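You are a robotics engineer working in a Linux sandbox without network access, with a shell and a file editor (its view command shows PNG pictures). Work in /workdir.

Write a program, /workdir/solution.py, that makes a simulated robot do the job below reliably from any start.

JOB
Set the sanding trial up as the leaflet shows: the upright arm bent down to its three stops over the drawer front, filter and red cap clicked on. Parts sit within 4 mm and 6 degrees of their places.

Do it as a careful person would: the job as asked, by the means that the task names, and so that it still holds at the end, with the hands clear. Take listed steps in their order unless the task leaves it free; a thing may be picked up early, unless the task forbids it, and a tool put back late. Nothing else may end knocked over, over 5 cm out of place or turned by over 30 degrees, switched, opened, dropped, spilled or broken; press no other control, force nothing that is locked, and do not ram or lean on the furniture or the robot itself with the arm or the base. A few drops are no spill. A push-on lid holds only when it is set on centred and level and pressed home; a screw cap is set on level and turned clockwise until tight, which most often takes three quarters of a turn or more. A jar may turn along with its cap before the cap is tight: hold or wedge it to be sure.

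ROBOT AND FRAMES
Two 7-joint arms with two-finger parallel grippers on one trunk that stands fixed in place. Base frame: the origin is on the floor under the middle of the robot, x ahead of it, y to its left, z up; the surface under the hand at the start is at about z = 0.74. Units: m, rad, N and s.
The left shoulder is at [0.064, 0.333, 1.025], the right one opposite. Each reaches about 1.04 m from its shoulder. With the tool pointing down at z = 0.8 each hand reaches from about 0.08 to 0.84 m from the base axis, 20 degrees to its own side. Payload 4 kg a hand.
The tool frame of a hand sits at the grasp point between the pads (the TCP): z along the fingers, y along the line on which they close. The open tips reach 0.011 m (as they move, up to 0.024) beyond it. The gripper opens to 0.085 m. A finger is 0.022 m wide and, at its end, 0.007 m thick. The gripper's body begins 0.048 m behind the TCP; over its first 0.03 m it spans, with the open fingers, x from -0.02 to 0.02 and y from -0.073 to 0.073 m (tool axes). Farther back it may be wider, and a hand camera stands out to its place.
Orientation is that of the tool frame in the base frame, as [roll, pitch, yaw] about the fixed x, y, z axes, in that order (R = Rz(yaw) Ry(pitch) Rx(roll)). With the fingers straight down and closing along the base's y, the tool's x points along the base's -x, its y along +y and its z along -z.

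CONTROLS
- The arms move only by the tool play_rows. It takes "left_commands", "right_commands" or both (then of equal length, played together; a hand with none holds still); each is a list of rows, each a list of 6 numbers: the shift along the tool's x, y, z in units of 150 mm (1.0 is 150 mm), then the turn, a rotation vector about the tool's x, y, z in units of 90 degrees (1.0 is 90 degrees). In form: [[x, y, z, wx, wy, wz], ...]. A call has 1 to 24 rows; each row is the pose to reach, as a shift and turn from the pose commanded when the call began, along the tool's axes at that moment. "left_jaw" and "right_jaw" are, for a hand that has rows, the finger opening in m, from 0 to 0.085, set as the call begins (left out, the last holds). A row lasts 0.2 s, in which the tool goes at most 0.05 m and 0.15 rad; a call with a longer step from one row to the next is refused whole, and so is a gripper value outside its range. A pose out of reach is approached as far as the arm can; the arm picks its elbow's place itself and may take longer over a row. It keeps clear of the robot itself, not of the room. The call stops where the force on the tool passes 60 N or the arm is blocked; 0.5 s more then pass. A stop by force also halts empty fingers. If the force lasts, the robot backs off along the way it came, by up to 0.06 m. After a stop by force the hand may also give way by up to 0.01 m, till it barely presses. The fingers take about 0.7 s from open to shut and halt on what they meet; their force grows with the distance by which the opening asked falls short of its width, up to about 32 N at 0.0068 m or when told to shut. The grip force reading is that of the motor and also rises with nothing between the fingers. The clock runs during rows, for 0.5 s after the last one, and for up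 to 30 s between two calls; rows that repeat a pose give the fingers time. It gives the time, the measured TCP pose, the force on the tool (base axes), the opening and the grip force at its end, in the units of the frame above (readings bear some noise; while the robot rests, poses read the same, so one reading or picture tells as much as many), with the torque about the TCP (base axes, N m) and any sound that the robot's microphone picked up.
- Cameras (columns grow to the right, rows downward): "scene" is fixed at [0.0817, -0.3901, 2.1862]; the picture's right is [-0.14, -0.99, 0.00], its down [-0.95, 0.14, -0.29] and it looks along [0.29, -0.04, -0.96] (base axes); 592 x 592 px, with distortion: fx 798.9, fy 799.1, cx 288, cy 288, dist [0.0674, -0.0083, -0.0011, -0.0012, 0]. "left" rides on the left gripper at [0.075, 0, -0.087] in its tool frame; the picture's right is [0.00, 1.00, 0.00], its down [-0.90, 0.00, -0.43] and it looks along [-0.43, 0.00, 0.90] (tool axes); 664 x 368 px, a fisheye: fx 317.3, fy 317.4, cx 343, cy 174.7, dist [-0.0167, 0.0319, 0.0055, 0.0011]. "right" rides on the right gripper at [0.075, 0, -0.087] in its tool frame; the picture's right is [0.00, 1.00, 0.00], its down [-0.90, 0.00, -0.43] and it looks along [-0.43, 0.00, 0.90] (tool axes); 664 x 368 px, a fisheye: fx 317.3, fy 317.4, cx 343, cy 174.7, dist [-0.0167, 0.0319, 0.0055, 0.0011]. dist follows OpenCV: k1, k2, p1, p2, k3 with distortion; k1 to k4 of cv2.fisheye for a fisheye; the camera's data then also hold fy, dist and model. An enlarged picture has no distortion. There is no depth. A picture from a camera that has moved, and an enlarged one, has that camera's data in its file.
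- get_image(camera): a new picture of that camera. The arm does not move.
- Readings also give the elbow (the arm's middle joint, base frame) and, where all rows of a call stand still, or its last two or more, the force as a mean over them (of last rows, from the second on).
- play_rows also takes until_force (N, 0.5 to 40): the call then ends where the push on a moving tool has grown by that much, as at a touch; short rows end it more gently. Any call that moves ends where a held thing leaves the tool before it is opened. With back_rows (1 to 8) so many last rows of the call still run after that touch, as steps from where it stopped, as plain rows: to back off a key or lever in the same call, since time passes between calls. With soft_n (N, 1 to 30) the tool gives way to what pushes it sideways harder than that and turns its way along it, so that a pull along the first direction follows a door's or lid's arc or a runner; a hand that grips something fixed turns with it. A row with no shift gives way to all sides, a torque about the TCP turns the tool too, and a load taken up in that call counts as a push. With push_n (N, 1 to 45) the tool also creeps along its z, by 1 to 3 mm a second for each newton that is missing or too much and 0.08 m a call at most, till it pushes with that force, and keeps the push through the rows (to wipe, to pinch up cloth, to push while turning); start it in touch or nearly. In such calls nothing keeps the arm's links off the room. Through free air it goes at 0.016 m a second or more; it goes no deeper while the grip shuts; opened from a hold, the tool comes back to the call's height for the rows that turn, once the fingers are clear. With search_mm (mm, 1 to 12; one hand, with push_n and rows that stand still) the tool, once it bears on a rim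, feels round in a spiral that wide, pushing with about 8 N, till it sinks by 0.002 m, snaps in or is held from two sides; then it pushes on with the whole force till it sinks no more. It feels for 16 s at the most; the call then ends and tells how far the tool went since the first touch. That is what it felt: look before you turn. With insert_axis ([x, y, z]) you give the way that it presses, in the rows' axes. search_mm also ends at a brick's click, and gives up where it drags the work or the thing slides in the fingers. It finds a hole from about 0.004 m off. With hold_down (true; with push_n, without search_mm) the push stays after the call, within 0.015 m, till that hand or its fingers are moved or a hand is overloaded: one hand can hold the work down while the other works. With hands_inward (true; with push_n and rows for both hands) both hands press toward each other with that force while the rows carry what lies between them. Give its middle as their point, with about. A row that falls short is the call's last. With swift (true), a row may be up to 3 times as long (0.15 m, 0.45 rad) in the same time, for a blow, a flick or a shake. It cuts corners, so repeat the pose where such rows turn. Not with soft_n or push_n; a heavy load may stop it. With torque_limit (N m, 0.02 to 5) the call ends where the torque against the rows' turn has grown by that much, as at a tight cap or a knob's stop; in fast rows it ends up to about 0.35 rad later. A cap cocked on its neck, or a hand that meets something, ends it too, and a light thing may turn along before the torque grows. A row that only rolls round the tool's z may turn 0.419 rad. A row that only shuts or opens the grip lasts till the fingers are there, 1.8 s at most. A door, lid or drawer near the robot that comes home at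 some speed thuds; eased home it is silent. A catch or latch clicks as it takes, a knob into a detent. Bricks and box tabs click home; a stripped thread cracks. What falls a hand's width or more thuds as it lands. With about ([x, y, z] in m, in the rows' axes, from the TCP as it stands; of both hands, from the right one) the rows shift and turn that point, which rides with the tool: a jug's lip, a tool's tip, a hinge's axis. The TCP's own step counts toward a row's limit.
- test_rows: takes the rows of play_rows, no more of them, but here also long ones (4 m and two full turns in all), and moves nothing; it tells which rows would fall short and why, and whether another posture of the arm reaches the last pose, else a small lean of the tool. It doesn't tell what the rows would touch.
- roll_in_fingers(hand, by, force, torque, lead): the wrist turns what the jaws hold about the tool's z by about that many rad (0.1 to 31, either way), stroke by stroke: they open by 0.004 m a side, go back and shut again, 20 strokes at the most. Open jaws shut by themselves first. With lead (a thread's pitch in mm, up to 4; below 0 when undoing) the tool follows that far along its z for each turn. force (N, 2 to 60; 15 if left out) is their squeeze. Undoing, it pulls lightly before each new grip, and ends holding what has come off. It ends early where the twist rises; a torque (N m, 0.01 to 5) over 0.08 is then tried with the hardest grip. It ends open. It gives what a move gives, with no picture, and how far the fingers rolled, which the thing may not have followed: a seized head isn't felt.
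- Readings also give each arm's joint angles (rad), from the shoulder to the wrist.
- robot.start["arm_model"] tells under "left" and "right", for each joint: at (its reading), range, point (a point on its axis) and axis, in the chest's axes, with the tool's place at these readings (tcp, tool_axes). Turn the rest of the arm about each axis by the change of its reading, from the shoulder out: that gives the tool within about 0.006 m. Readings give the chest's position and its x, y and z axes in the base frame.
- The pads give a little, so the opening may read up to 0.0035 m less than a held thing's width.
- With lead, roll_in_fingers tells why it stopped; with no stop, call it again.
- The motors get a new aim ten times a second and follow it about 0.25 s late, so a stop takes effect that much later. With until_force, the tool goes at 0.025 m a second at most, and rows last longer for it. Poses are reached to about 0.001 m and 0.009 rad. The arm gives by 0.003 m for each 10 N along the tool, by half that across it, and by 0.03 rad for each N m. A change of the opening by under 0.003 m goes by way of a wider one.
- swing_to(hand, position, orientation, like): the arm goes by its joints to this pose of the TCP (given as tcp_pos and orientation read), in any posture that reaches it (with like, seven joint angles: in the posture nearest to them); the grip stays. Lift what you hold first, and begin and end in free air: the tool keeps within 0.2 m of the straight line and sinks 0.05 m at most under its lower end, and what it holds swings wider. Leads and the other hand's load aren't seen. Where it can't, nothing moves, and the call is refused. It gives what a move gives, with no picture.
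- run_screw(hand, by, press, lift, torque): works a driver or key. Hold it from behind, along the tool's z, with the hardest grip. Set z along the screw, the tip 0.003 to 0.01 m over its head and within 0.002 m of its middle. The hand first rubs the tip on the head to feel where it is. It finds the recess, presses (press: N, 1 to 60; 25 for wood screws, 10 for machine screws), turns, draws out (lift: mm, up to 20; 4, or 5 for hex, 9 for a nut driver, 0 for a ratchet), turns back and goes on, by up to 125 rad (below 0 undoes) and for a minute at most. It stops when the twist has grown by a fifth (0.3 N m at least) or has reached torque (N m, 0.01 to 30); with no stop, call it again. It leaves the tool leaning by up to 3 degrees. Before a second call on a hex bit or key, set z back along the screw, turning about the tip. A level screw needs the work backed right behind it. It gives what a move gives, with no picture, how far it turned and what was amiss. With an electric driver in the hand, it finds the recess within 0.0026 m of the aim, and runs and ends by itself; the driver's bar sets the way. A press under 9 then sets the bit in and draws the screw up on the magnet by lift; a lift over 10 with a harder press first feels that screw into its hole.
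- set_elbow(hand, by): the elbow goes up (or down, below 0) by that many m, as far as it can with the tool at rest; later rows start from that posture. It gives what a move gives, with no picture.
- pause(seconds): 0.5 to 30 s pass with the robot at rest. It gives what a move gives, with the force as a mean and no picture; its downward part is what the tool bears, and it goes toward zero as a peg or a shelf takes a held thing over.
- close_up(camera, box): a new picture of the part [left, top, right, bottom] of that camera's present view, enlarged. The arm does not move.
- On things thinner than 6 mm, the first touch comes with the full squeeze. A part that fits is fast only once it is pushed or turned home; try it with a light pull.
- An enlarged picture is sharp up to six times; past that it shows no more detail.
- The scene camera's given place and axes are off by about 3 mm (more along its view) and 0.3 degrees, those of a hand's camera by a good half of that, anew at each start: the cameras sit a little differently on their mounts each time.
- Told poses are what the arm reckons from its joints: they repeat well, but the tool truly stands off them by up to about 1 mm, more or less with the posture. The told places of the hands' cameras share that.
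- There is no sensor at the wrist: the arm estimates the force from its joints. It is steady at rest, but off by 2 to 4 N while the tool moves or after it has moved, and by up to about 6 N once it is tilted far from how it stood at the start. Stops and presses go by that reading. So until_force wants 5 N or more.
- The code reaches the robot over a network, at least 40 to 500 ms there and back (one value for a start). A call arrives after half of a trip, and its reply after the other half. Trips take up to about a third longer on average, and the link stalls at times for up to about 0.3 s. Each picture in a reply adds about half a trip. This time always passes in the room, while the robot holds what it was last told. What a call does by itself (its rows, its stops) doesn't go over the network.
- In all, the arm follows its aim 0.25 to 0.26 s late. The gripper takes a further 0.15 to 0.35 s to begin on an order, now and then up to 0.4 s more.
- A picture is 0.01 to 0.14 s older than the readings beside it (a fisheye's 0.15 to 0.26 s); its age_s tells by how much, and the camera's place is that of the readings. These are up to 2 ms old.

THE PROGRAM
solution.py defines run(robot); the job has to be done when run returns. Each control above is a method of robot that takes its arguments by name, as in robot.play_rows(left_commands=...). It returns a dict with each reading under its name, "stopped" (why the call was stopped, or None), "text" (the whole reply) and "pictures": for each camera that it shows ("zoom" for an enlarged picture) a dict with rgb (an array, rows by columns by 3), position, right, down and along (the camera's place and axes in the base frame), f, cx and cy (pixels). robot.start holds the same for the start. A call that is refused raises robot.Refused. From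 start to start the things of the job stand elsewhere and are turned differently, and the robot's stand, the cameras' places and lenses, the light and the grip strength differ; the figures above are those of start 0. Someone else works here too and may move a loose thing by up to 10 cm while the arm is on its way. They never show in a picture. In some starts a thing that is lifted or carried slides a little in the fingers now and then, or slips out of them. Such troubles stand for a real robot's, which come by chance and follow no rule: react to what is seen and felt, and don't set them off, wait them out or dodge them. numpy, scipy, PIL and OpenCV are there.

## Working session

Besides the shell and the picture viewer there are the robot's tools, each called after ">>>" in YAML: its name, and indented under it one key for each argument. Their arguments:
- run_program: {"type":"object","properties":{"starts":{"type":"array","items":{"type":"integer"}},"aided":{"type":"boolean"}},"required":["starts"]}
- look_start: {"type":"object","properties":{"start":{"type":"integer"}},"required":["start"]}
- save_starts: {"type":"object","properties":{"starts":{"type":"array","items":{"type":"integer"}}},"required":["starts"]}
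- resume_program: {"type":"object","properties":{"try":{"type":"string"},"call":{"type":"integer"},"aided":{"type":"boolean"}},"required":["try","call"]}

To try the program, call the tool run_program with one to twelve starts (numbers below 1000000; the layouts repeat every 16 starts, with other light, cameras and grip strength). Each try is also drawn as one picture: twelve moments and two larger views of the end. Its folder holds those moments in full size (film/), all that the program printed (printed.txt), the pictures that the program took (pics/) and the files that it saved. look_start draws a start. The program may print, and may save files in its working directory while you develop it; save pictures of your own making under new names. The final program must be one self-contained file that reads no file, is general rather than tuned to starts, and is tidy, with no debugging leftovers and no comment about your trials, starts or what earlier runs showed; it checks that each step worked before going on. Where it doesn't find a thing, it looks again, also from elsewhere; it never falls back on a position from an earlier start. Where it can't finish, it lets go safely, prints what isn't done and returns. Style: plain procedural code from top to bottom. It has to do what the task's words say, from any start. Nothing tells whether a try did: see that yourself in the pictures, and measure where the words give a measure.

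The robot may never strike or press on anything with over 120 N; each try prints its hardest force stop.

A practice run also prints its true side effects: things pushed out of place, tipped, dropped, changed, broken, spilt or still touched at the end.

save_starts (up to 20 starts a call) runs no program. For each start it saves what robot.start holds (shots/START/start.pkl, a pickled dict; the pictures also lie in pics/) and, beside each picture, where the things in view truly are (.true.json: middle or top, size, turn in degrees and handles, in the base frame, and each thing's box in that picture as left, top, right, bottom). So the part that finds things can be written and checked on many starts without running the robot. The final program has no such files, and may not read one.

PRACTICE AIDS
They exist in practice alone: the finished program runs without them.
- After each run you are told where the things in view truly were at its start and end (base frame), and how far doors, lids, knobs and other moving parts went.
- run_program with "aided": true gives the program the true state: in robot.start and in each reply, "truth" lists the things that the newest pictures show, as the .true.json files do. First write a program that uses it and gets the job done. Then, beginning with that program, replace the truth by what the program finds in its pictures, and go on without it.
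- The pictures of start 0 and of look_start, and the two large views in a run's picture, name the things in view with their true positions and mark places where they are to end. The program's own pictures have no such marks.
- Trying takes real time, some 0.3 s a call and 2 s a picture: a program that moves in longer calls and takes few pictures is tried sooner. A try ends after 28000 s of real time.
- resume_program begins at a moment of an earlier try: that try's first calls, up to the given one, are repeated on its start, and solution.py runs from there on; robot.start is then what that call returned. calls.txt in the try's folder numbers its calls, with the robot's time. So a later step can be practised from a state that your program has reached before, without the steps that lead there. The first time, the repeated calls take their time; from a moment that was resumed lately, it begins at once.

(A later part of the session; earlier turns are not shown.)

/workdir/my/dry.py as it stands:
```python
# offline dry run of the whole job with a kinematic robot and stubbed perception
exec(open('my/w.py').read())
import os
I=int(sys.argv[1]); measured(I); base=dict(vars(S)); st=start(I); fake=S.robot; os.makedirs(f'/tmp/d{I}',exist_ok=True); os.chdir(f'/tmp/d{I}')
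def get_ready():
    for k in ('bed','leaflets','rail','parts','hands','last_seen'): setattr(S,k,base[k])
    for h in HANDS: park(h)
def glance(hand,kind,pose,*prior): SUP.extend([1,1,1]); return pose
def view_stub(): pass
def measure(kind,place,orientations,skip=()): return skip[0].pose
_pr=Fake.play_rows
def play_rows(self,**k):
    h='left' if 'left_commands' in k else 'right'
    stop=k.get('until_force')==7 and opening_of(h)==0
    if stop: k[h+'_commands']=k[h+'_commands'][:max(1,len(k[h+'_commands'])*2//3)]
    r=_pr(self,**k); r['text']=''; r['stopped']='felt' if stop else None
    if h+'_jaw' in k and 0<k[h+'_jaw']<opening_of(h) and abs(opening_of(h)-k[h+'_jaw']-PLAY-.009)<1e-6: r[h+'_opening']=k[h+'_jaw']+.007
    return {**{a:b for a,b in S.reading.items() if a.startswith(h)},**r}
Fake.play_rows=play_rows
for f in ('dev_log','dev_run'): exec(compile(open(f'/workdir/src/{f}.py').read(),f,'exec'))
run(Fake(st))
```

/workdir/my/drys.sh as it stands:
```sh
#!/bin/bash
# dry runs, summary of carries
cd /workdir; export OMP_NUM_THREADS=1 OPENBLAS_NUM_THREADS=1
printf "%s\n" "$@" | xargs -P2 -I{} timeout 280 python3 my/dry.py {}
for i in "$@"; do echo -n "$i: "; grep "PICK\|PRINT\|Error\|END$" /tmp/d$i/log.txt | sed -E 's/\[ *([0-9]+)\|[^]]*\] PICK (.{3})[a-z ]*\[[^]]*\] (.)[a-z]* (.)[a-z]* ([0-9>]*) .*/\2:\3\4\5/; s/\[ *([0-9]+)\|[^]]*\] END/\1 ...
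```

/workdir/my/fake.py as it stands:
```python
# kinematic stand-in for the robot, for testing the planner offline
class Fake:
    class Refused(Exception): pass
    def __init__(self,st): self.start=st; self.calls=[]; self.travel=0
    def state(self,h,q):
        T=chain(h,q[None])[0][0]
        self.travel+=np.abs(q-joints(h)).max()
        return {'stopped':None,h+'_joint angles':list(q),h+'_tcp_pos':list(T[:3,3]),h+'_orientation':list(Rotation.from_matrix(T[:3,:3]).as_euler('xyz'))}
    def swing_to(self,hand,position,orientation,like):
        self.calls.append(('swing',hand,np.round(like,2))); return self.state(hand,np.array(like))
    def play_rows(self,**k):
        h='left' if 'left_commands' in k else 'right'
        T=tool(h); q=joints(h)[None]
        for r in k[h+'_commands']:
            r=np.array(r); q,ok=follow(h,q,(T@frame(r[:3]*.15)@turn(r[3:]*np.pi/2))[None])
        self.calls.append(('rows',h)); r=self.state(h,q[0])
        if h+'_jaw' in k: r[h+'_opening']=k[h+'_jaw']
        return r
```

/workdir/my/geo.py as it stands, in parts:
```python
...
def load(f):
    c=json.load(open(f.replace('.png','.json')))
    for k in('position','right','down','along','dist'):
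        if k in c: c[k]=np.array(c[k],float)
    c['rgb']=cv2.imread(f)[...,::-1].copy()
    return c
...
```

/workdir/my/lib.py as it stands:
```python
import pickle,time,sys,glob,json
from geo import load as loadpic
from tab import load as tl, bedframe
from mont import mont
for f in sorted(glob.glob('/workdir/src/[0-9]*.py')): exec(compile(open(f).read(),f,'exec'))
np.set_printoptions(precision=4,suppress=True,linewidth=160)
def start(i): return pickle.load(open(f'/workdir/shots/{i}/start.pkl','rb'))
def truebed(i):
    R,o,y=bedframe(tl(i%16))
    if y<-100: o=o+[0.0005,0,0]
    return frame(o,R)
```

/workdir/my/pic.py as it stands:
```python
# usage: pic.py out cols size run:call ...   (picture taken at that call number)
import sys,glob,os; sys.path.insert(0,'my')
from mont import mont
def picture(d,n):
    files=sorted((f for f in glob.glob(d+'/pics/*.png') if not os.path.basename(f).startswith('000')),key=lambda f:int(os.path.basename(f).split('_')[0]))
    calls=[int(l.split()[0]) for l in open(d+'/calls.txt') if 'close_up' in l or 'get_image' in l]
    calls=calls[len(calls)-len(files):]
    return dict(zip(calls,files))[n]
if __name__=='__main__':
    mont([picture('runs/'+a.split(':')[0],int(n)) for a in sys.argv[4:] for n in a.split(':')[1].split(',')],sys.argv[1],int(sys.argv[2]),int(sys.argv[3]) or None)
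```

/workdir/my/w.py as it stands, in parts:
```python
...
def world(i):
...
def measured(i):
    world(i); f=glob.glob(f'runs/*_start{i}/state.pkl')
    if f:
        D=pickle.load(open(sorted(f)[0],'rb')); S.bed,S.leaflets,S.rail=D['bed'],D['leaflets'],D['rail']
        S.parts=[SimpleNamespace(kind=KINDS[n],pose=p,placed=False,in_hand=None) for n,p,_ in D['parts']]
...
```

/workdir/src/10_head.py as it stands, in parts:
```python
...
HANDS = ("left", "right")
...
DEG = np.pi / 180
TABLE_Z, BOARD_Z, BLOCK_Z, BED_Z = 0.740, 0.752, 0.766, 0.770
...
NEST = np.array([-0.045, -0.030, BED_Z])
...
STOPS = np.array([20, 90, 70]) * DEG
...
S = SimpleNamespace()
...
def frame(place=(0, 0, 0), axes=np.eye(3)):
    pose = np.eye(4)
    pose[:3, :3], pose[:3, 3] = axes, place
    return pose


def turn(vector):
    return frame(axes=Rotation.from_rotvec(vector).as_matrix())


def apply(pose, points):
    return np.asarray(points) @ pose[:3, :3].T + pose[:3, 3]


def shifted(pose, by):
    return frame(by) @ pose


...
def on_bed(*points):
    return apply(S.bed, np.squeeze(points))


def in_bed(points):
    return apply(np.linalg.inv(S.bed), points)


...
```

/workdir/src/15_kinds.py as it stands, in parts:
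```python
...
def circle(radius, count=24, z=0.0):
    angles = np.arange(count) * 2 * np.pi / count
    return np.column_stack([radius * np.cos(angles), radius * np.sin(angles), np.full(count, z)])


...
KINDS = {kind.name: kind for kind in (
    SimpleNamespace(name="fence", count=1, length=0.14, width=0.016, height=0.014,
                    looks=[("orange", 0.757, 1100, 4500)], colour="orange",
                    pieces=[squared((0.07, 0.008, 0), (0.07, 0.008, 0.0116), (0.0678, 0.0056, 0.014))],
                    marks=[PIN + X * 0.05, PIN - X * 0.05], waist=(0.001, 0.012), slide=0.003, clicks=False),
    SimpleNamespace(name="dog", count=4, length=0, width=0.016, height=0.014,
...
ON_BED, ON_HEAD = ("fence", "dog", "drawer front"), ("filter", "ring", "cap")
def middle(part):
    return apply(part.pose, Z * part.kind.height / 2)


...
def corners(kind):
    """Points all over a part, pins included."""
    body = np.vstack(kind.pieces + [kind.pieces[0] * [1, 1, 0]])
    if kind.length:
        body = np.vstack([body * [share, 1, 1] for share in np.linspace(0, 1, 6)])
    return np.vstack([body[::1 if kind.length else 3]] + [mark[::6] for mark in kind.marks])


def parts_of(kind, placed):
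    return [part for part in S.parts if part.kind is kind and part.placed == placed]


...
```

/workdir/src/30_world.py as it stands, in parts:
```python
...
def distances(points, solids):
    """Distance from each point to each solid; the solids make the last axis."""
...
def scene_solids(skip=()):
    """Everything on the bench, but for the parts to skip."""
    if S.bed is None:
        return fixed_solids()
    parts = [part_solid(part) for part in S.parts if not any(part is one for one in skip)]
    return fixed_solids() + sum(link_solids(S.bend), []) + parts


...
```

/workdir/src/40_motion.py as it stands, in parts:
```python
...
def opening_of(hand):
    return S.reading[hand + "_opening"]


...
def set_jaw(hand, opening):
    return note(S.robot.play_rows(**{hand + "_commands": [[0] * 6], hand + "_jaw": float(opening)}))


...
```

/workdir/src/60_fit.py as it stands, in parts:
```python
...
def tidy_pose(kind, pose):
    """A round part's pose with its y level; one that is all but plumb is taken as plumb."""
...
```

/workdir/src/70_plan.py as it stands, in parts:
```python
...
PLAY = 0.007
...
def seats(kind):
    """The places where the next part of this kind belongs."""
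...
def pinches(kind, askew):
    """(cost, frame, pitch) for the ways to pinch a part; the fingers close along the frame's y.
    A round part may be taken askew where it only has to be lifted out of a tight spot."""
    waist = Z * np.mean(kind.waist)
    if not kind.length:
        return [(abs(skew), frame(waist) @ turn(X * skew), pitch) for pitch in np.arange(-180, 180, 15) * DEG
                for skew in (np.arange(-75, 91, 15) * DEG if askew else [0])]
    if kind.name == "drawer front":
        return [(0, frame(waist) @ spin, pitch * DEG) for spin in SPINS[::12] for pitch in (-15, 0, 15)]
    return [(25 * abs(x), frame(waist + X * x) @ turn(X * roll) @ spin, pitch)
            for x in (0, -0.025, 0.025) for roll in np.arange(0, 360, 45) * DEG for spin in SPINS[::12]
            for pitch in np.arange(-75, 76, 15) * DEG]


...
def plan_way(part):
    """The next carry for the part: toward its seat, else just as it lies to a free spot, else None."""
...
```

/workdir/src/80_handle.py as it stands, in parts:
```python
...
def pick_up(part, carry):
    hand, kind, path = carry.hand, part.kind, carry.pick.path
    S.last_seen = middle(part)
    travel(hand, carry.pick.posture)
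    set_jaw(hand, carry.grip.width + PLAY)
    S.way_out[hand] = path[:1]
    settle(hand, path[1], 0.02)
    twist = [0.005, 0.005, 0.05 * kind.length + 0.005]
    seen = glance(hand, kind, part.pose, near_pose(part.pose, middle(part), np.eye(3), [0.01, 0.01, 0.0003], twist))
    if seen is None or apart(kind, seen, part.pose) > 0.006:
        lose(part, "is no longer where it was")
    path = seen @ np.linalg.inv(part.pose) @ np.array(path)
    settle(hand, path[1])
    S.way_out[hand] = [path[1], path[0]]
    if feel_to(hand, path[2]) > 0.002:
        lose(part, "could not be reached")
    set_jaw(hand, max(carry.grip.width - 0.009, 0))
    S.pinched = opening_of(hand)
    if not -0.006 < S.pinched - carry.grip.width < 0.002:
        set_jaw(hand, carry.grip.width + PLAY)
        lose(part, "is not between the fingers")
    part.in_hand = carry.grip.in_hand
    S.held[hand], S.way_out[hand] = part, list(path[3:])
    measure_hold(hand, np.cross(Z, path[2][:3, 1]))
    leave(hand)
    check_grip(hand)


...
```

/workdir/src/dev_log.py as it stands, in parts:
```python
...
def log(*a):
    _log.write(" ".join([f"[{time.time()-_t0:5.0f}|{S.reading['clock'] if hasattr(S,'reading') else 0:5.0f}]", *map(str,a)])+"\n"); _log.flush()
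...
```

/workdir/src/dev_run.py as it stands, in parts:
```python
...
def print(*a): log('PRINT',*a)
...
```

```bash
cd /workdir && export OMP_NUM_THREADS=1 OPENBLAS_NUM_THREADS=1 && python3 - <<'E'
def sub(f,a,b):
    s=open(f).read(); assert s.count(a)==1,(f,a,s.count(a)); open(f,'w').write(s.replace(a,b))
sub('src/70_plan.py','''        return [(abs(skew), frame(waist) @ turn(X * skew), pitch) for pitch in np.arange(-180, 180, 15) * DEG
                for skew in (np.arange(-75, 91, 15) * DEG if askew else [0])]
''','''        return [(skew / 45 + 4 * abs(np.sin(2 * skew * DEG)), frame(waist) @ turn(X * side * skew * DEG), pitch)
                for skew in (range(0, 91, 15) if askew else [0]) for side in ((1, -1) if skew % 90 else (1,))
                for pitch in np.arange(-180, 180, 15) * DEG]
''')
sub('src/80_handle.py','''    set_jaw(hand, max(carry.grip.width - 0.009, 0))
    S.pinched = opening_of(hand)
    if not -0.006 < S.pinched - carry.grip.width < 0.002:
''','''    narrowest = carry.grip.width if kind.length else min(carry.grip.width, kind.width, kind.height)
    set_jaw(hand, max(narrowest - 0.009, 0))
    S.pinched = opening_of(hand)
    if not (carry.grip.width if carry.final else narrowest) - 0.006 < S.pinched < carry.grip.width + 0.002:
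''')
E
cat > my/t31.py <<'E'
# how many random resting places of a dropped part can be gripped?
exec(open('my/w.py').read())
import time
I=int(sys.argv[1]); name=sys.argv[2]; N=int(sys.argv[3]); measured(I); K=KINDS[name]; rng=np.random.default_rng(I)
order=ON_BED+ON_HEAD
for n in order[:order.index(name)]:
    if n=='filter': S.bend=STOPS.copy()
    for p in parts_of(KINDS[n],False): p.pose,p.placed=seats(KINDS[n])[0],True
if name=='filter': S.bend=STOPS.copy()
part=parts_of(K,False)[0]; sol=scene_solids([part]); out=[]
def rest(x,y,yaw):
    ax=turn(Z*yaw)@turn(Y*np.pi/2*(name!='ring'))@frame(-Z*K.height/2); P=corners(K)
    for z in (BED_Z,BOARD_Z,TABLE_Z):
        pose=shifted(ax,on_bed([x,y,z])-Z*apply(ax,P)[:,2].min()); Q=apply(pose,P)
        if distances(on_bed([x,y,z]),sol).min()<1e-4:
            return pose if distances(Q[Q[:,2]>z+.002],sol).min()>0.0005 else None
for k in range(N):
    while True:
        x,y,yaw=rng.uniform(-.2,.38),rng.uniform(-.17,.2),rng.uniform(0,6.3); pose=rest(x,y,yaw)
        if pose is not None: break
    if k%3:
        d=np.array([np.cos(yaw+1.57),np.sin(yaw+1.57)])*.002
        for _ in range(40):
            q=rest(x+d[0],y+d[1],yaw)
            if q is None or y<-.18: break
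            x,y,pose=x+d[0],y+d[1],q
    part.pose=tidy_pose(K,pose); t=time.time(); c=plan_way(part); t=time.time()-t
    tag='X' if c is None else 'f' if c.final else 's' if len(c.goals)==1 else 'a%.0f'%(c.grip.width*1e3)
    out.append(tag+('(%.2f,%.2f,%.0f)'%(x,y,np.degrees(yaw-np.arctan2(S.bed[1,0],S.bed[0,0]))%360) if c is None else '')+(':%.0fs'%t if t>15 else ''))
print(I,name,*out)
E
printf "%s\n" "0 dog 14" "2 dog 14" "0 cap 12" "4 cap 12" "6 filter 12" "2 filter 12" "0 ring 12" "4 ring 12" | timeout 570 xargs -P2 -L1 python3 my/t31.py
```

```text
0 dog f a28 a28 f s X(0.16,0.00,247) s s f s f f s s
2 dog s s f s f f f X(0.07,0.14,311) f s s a28 f f
0 cap f X(-0.10,0.14,330) X(-0.06,0.03,8) a18 a23 s X(0.01,0.04,251) f f a18 f a23
6 filter f f f f s f f f f f f f
4 cap f X(0.05,0.13,85) X(-0.02,0.03,344) f s X(0.01,0.10,8) s f f f f X(0.01,0.03,295)
0 ring f f X(-0.07,0.04,8) f f f X(0.01,0.04,251) f f f f f
4 ring f X(0.05,0.13,85) X(-0.02,0.03,344) f f X(0.01,0.10,8) f f f X(-0.01,0.06,295) f f
2 filter s f s X(0.05,0.08,243) f a56 X(0.05,0.16,311) f a56 f f s
```

```bash
cd /workdir && export OMP_NUM_THREADS=1 OPENBLAS_NUM_THREADS=1
python3 - <<'E'
s=open('my/dry.py').read()
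s=s.replace("I=int(sys.argv[1]); measured(I); base","""A=sys.argv[1].split(':'); I=int(A[0]); measured(I)
if len(A)>1:
    measured(int(A[1])); inv=np.linalg.inv(S.bed); loc=[(p.kind,inv@p.pose) for p in S.parts]; lf=[inv@l for l in S.leaflets]; rl=inv@S.rail
    measured(I)
    if len(A)>2: x,y,w=map(float,A[2].split(',')); S.bed=frame([x,y,0])@turn(Z*w*DEG); S.hands=[h for h in HANDS if np.linalg.norm((S.arms[h].points[0]-on_bed(NEST))[:2])<0.8]
    S.parts=[SimpleNamespace(kind=k,pose=S.bed@p,placed=False,in_hand=None) for k,p in loc]; S.leaflets=[S.bed@l for l in lf]; S.rail=S.bed@rl
base""").replace("f'/tmp/d{I}'","f'/tmp/d{sys.argv[1]}'")
open('my/dry.py','w').write(s)
E
cat > my/t32.py <<'E'
exec(open('my/w.py').read())
for i in range(16):
    world(i); print(i,S.bed[:2,3].round(2),round(np.degrees(np.arctan2(S.bed[1,0],S.bed[0,0]))),[a.points[0,:2].round(2).tolist() for a in S.arms.values()][0],end=' | ')
E
python3 my/t32.py; echo; (timeout 560 my/drys.sh 0:2 0:14 1:0 1:8 9:0 9:2 5:14 6:10 7:9 3:14 2>&1 | sed -E 's/(fen|dog|dra|fil|rin|cap):[lr]f[0-9]+>[0-9]+ //g')
```

```text
0 [ 0.57 -0.54] -135 [0.06, 0.33] | 1 [0.58 0.02] -90 [0.06, 0.33] | 2 [0.58 0.02] -90 [0.06, 0.33] | 3 [0.48 0.12] -90 [0.06, 0.33] | 4 [0.53 0.07] -90 [0.06, 0.33] | 5 [0.38 0.02] -90 [0.06, 0.33] | 6 [ 0.57 -0.54] -135 [0.06, 0.33] | 7 [ 0.49 -0.47] -135 [0.06, 0.33] | 8 [0.48 0.02] -90 [0.06, 0.33] | 9 [0.43 0.57] -90 [0.06, 0.33] | 10 [ 0.43 -0.03] -90 [0.06, 0.33] | 11 [ 0.43 -0.03] -90 [0.06, 0.33] | 12 [0.48 0.02] -90 [0.06, 0.33] | 13 [0.38 0.02] -90 [0.06, 0.33] | 14 [ 0.53 -0.43] -135 [0.06, 0.33] | 15 [0.48 0.02] -90 [0.06, 0.33] | 
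0:2: fen:rs15>75  Setback: the dog is not between the fingers AttributeError: 'Fake' object has no attribute 'get_image' 8s 
0:14: fen:rs19>75 dog:rs20>15  Setback: the dog is not between the fingers AttributeError: 'Fake' object has no attribute 'get_image' 14s 
1:0:  Setback: the dog is not between the fingers AttributeError: 'Fake' object has no attribute 'get_image' 5s 
1:8: fen:ls45>45  Setback: the dog is not between the fingers AttributeError: 'Fake' object has no attribute 'get_image' 14s 
9:0:  Setback: the dog is not between the fingers AttributeError: 'Fake' object has no attribute 'get_image' 3s 
9:2: fen:ls15>75  Setback: the dog is not between the fingers AttributeError: 'Fake' object has no attribute 'get_image' 7s 
5:14: fen:ls30>60 dog:ls20>15  Setback: the dog is not between the fingers AttributeError: 'Fake' object has no attribute 'get_image' 17s 
6:10: fen:rs30>60  Setback: the dog is not between the fingers AttributeError: 'Fake' object has no attribute 'get_image' 17s 
7:9: dog:rs15>0  Setback: the dog is not between the fingers AttributeError: 'Fake' object has no attribute 'get_image' 5s 
3:14: fen:ls45>45 dog:ls20>15  Setback: the dog is not between the fingers AttributeError: 'Fake' object has no attribute 'get_image' 10s 
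```

```bash
cd /workdir && export OMP_NUM_THREADS=1 OPENBLAS_NUM_THREADS=1 && python3 - <<'E'
s=open('my/dry.py').read()
a=s.index("    if h+'_jaw' in k and 0<k"); b=s.index("    return {**{a:b")
s=s[:a]+"    if h+'_jaw' in k and sys._getframe(3).f_code.co_name=='pick_up' and S.way_out[h] and len(S.way_out[h])==2: r[h+'_opening']=opening_of(h)-PLAY-.002\n"+s[b:]
open('my/dry.py','w').write(s)
E
cat > my/drys.sh <<'E'
#!/bin/bash
# dry runs (I or I:J or I:J:x,y,yaw), summary of carries that are not final
cd /workdir; export OMP_NUM_THREADS=1 OPENBLAS_NUM_THREADS=1
printf "%s\n" "$@" | xargs -P2 -I{} timeout 400 python3 my/dry.py {}
for i in "$@"; do echo -n "$i: "; grep "PICK\|PRINT\|Error\|END$" /tmp/d$i/log.txt | grep -v " final " | sed -E 's/\[ *([0-9]+)\|[^]]*\] PICK (.{3})[a-z ]*\[[^]]*\] (.)[a-z]* (.)[a-z]* ([0-9>]*) .*/\2:\3\4\5/; s/\[ *([0-9]+)\|[^]]*\] END/\1s/; s/\[[^]]*\] PRINT//; s/The sanding trial is set up./OK/' | head -9 | tr '\n' ' '; echo; done
E
timeout 575 my/drys.sh 0:2 0:14 1:0 1:8 9:0 9:2 5:14 6:10 7:9 3:14 2>&1
```

```text
0:2: fen:rs15>75 cap:rs15>75 cap:rs15>15  OK 66s 
0:14: fen:rs19>75 dog:rs20>15  OK 50s 
1:0: cap:rs15>75 cap:rs15>15  OK 69s 
1:8: fen:ls45>45  OK 46s 
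9:0: cap:ls15>75 cap:ls15>15  OK 41s 
9:2: fen:ls15>75 cap:ls15>75 cap:ls15>15  OK 43s 
5:14: fen:ls30>60 dog:ls20>15  OK 45s 
6:10: fen:rs30>60 cap:rs30>30  OK 55s 
7:9: dog:rs15>0  OK 34s 
3:14: fen:ls45>45 dog:ls20>15  OK 43s 
```

```bash
cd /workdir && timeout 575 my/drys.sh 1:2:0.63,0.02,-90 5:0:0.33,0.07,-90 1:5:0.57,0.54,-45 1:14:0.43,-0.57,-90 1:10:0.5,0.45,-45 9:8:0.53,0.57,-90 1:1:0.58,-0.13,-90 0:9:0.6,-0.57,-135 9:14:0.38,0.47,-90 1:12:0.58,0.17,-90 2>&1 | cut -c1-330
```

```text
1:2:0.63,0.02,-90: fen:ls15>75 cap:rs15>75 cap:rs15>15  OK 89s 
5:0:0.33,0.07,-90: cap:ls0>0 cap:ls45>45  OK 45s 
1:5:0.57,0.54,-45: fen:ls15>75  OK 42s 
1:14:0.43,-0.57,-90: fen:rs30>60 dog:rs20>15  OK 58s 
1:10:0.5,0.45,-45: fen:ls15>75 cap:ls0>0 cap:ls0>0  OK 58s 
9:8:0.53,0.57,-90: fen:ls45>45  OK 38s 
1:1:0.58,-0.13,-90: fen:ls15>75  Setback: the dog cannot be gripped where it lies AttributeError: 'Fake' object has no attribute 'get_image' 39s 
0:9:0.6,-0.57,-135: dog:rs30>30  OK 44s 
9:14:0.38,0.47,-90: fen:ls45>45 dog:ls20>15  OK 40s 
1:12:0.58,0.17,-90:  Setback: there is no clear way for the arm  Setback: there is no clear way for the arm  Setback: there is no clear way for the arm  Setback: there is no clear way for the arm  Setback: there is no clear way for the arm  Setback: there is no clear way for the arm  Not done: fence, dog, drawer front, bending t
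```

```bash
cd /workdir && grep -v "play_rows" "/tmp/d1:12:0.58,0.17,-90/log.txt" | cut -c1-170 | head -8; echo; grep "PICK\|PRINT" "/tmp/d1:1:0.58,-0.13,-90/log.txt" | cut -c1-120; python3 - <<'E'
import pickle
for i in (1,12):
    s=pickle.load(open(f'shots/{i}/start.pkl','rb')); print(i,s['left_tcp_pos'],s['right_tcp_pos'])
for i in range(16):
    s=pickle.load(open(f'shots/{i}/start.pkl','rb')); print([round(x,2) for x in s['left_tcp_pos']],[round(x,2) for x in s['right_tcp_pos']],end=';')
E
```

```text
[    1|    0] PRINT Setback: there is no clear way for the arm
[    3|    0] PRINT Setback: there is no clear way for the arm
[    4|    0] PRINT Setback: there is no clear way for the arm
[    5|    0] PRINT Setback: there is no clear way for the arm
[    7|    0] PRINT Setback: there is no clear way for the arm
[    8|    0] PRINT Setback: there is no clear way for the arm
[    8|    0] PRINT Not done: fence, dog, drawer front, bending the arm, filter, ring, cap
[    8|    0] END

[    3|    0] PICK fence [-0.3822  0.0403  0.7484] left stage 15>75 tip [-2.2 -0.4  7. ] w 14.0
[    5|    0] PICK fence [-0.1    0.055  0.84 ] left final 45>45 tip [-7.1 -0.   7.9] w 16.0
[   16|    0] PICK dog [0.3291 0.0477 0.7611] right final 0>0 tip [ 0.  -0.  -0.5] w 16.0
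[   23|    0] PICK dog [ 0.2765 -0.0037  0.7614] right final 15>15 tip [-3.  -0.   2.2] w 16.0
[   32|    0] PICK dog [ 0.2538 -0.1677  0.7609] right final 15>15 tip [-3.2 -0.   1.2] w 16.0
[   39|    0] PRINT Setback: the dog cannot be gripped where it lies
1 [0.5334, 0.1052, 1.0208] [0.4709, -0.272, 1.0859]
12 [0.4403, 0.1318, 1.0948] [0.5241, -0.3451, 1.0077]
[0.38, -0.02, 1.05] [0.39, -0.49, 1.1];[0.53, 0.11, 1.02] [0.47, -0.27, 1.09];[0.43, 0.15, 1.09] [0.48, -0.26, 1.0];[0.43, 0.16, 1.06] [0.36, -0.11, 1.1];[0.49, 0.23, 1.06] [0.41, -0.21, 1.1];[0.53, 0.12, 1.03] [0.47, -0.27, 1.01];[0.45, -0.09, 1.07] [0.39, -0.49, 1.11];[0.45, -0.09, 1.08] [0.2, -0.77, 1.03];[0.53, 0.13, 1.03] [0.49, -0.23, 1.04];[0.3, 0.45, 1.08] [0.38, 0.02, 1.05];[0.37, 0.04, 1.05] [0.5, -0.38, 1.0];[0.37, 0.03, 1.05] [0.44, -0.31, 1.05];[0.44, 0.13, 1.09] [0.52, -0.35, 1.01];[0.45, 0.11, 1.08] [0.47, -0.28, 1.05];[0.53, -0.1, 1.02] [0.27, -0.37, 1.06];[0.54, 0.09, 1.01] [0.53, -0.38, 1.04];
```

```bash
cd /workdir && export OMP_NUM_THREADS=1 OPENBLAS_NUM_THREADS=1 && cat > my/t33.py <<'E'
exec(open('my/w.py').read())
P={}
for i in range(16):
    measured(i); inv=np.linalg.inv(S.bed)
    for p in S.parts: P.setdefault(p.kind.name,[]).append((in_bed(middle(p))[:2],p.pose[2,2]))
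im=np.full((480,900,3),255,np.uint8); px=lambda p:(int((p[0]+.45)*1000),int((.27-p[1])*1000))
cv2.rectangle(im,px((-.315,-.13)),px((.265,.13)),(150,150,150)); cv2.rectangle(im,px((-.15,-.1)),px((.15,.1)),(0,0,0)); cv2.rectangle(im,px((.095,-.004)),px((.149,.094)),(0,0,0))
for i in range(16):
    measured(i); l=np.linalg.inv(S.bed)@S.leaflets[0]; cv2.line(im,px(apply(l,-X*.21)),px(apply(l,X*.21)),(200,200,200))
for n,c in dict(dog=(0,128,255),ring=(0,200,200),cap=(0,0,255),filter=(0,0,0),fence=(255,0,0)).items():
    for p,u in P[n]: cv2.circle(im,px(p),6,c,-1 if u>.9 else 1)
for p,u in P['drawer front']: cv2.circle(im,px(p),6,(0,200,0),-1)
cv2.imwrite('my/a.png',im)
E
python3 my/t33.py
```

```text
(no output)
```

View /workdir/my/a.png

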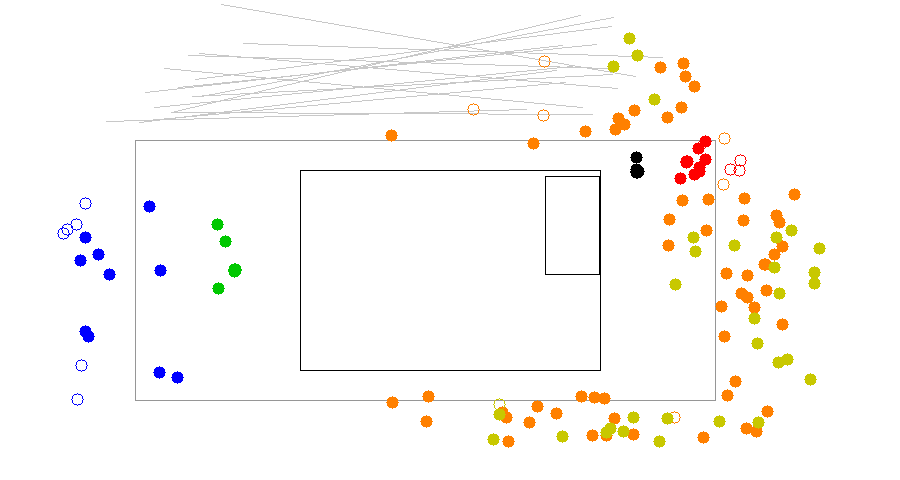

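```bash
cd /workdir && ls src && wc -l src/* && cat mk.sh dev.sh
```

```text
10_head.py
15_kinds.py
20_kin.py
30_world.py
40_motion.py
50_cam.py
55_look.py
60_fit.py
65_find.py
70_plan.py
80_handle.py
85_bend.py
90_main.py
base0.py
dev_collect.py
dev_drop.py
dev_log.py
dev_push.py
dev_run.py
dev_stock.py
kin0.py
   107 src/10_head.py
    79 src/15_kinds.py
   138 src/20_kin.py
   125 src/30_world.py
   250 src/40_motion.py
   135 src/50_cam.py
   142 src/55_look.py
   187 src/60_fit.py
   135 src/65_find.py
   210 src/70_plan.py
   226 src/80_handle.py
    66 src/85_bend.py
   114 src/90_main.py
    56 src/base0.py
    26 src/dev_collect.py
    21 src/dev_drop.py
    37 src/dev_log.py
    45 src/dev_push.py
    57 src/dev_run.py
    21 src/dev_stock.py
    18 src/kin0.py
  2195 total
#!/bin/bash
# usage: mk.sh [dev file ...]
cd /workdir; cat src/[0-9]*.py "$@" > solution.py; python3 -c "import ast;ast.parse(open('/workdir/solution.py').read())"
#!/bin/bash
cd /workdir; ./mk.sh src/dev_log.py src/dev_run.py "$@"
```

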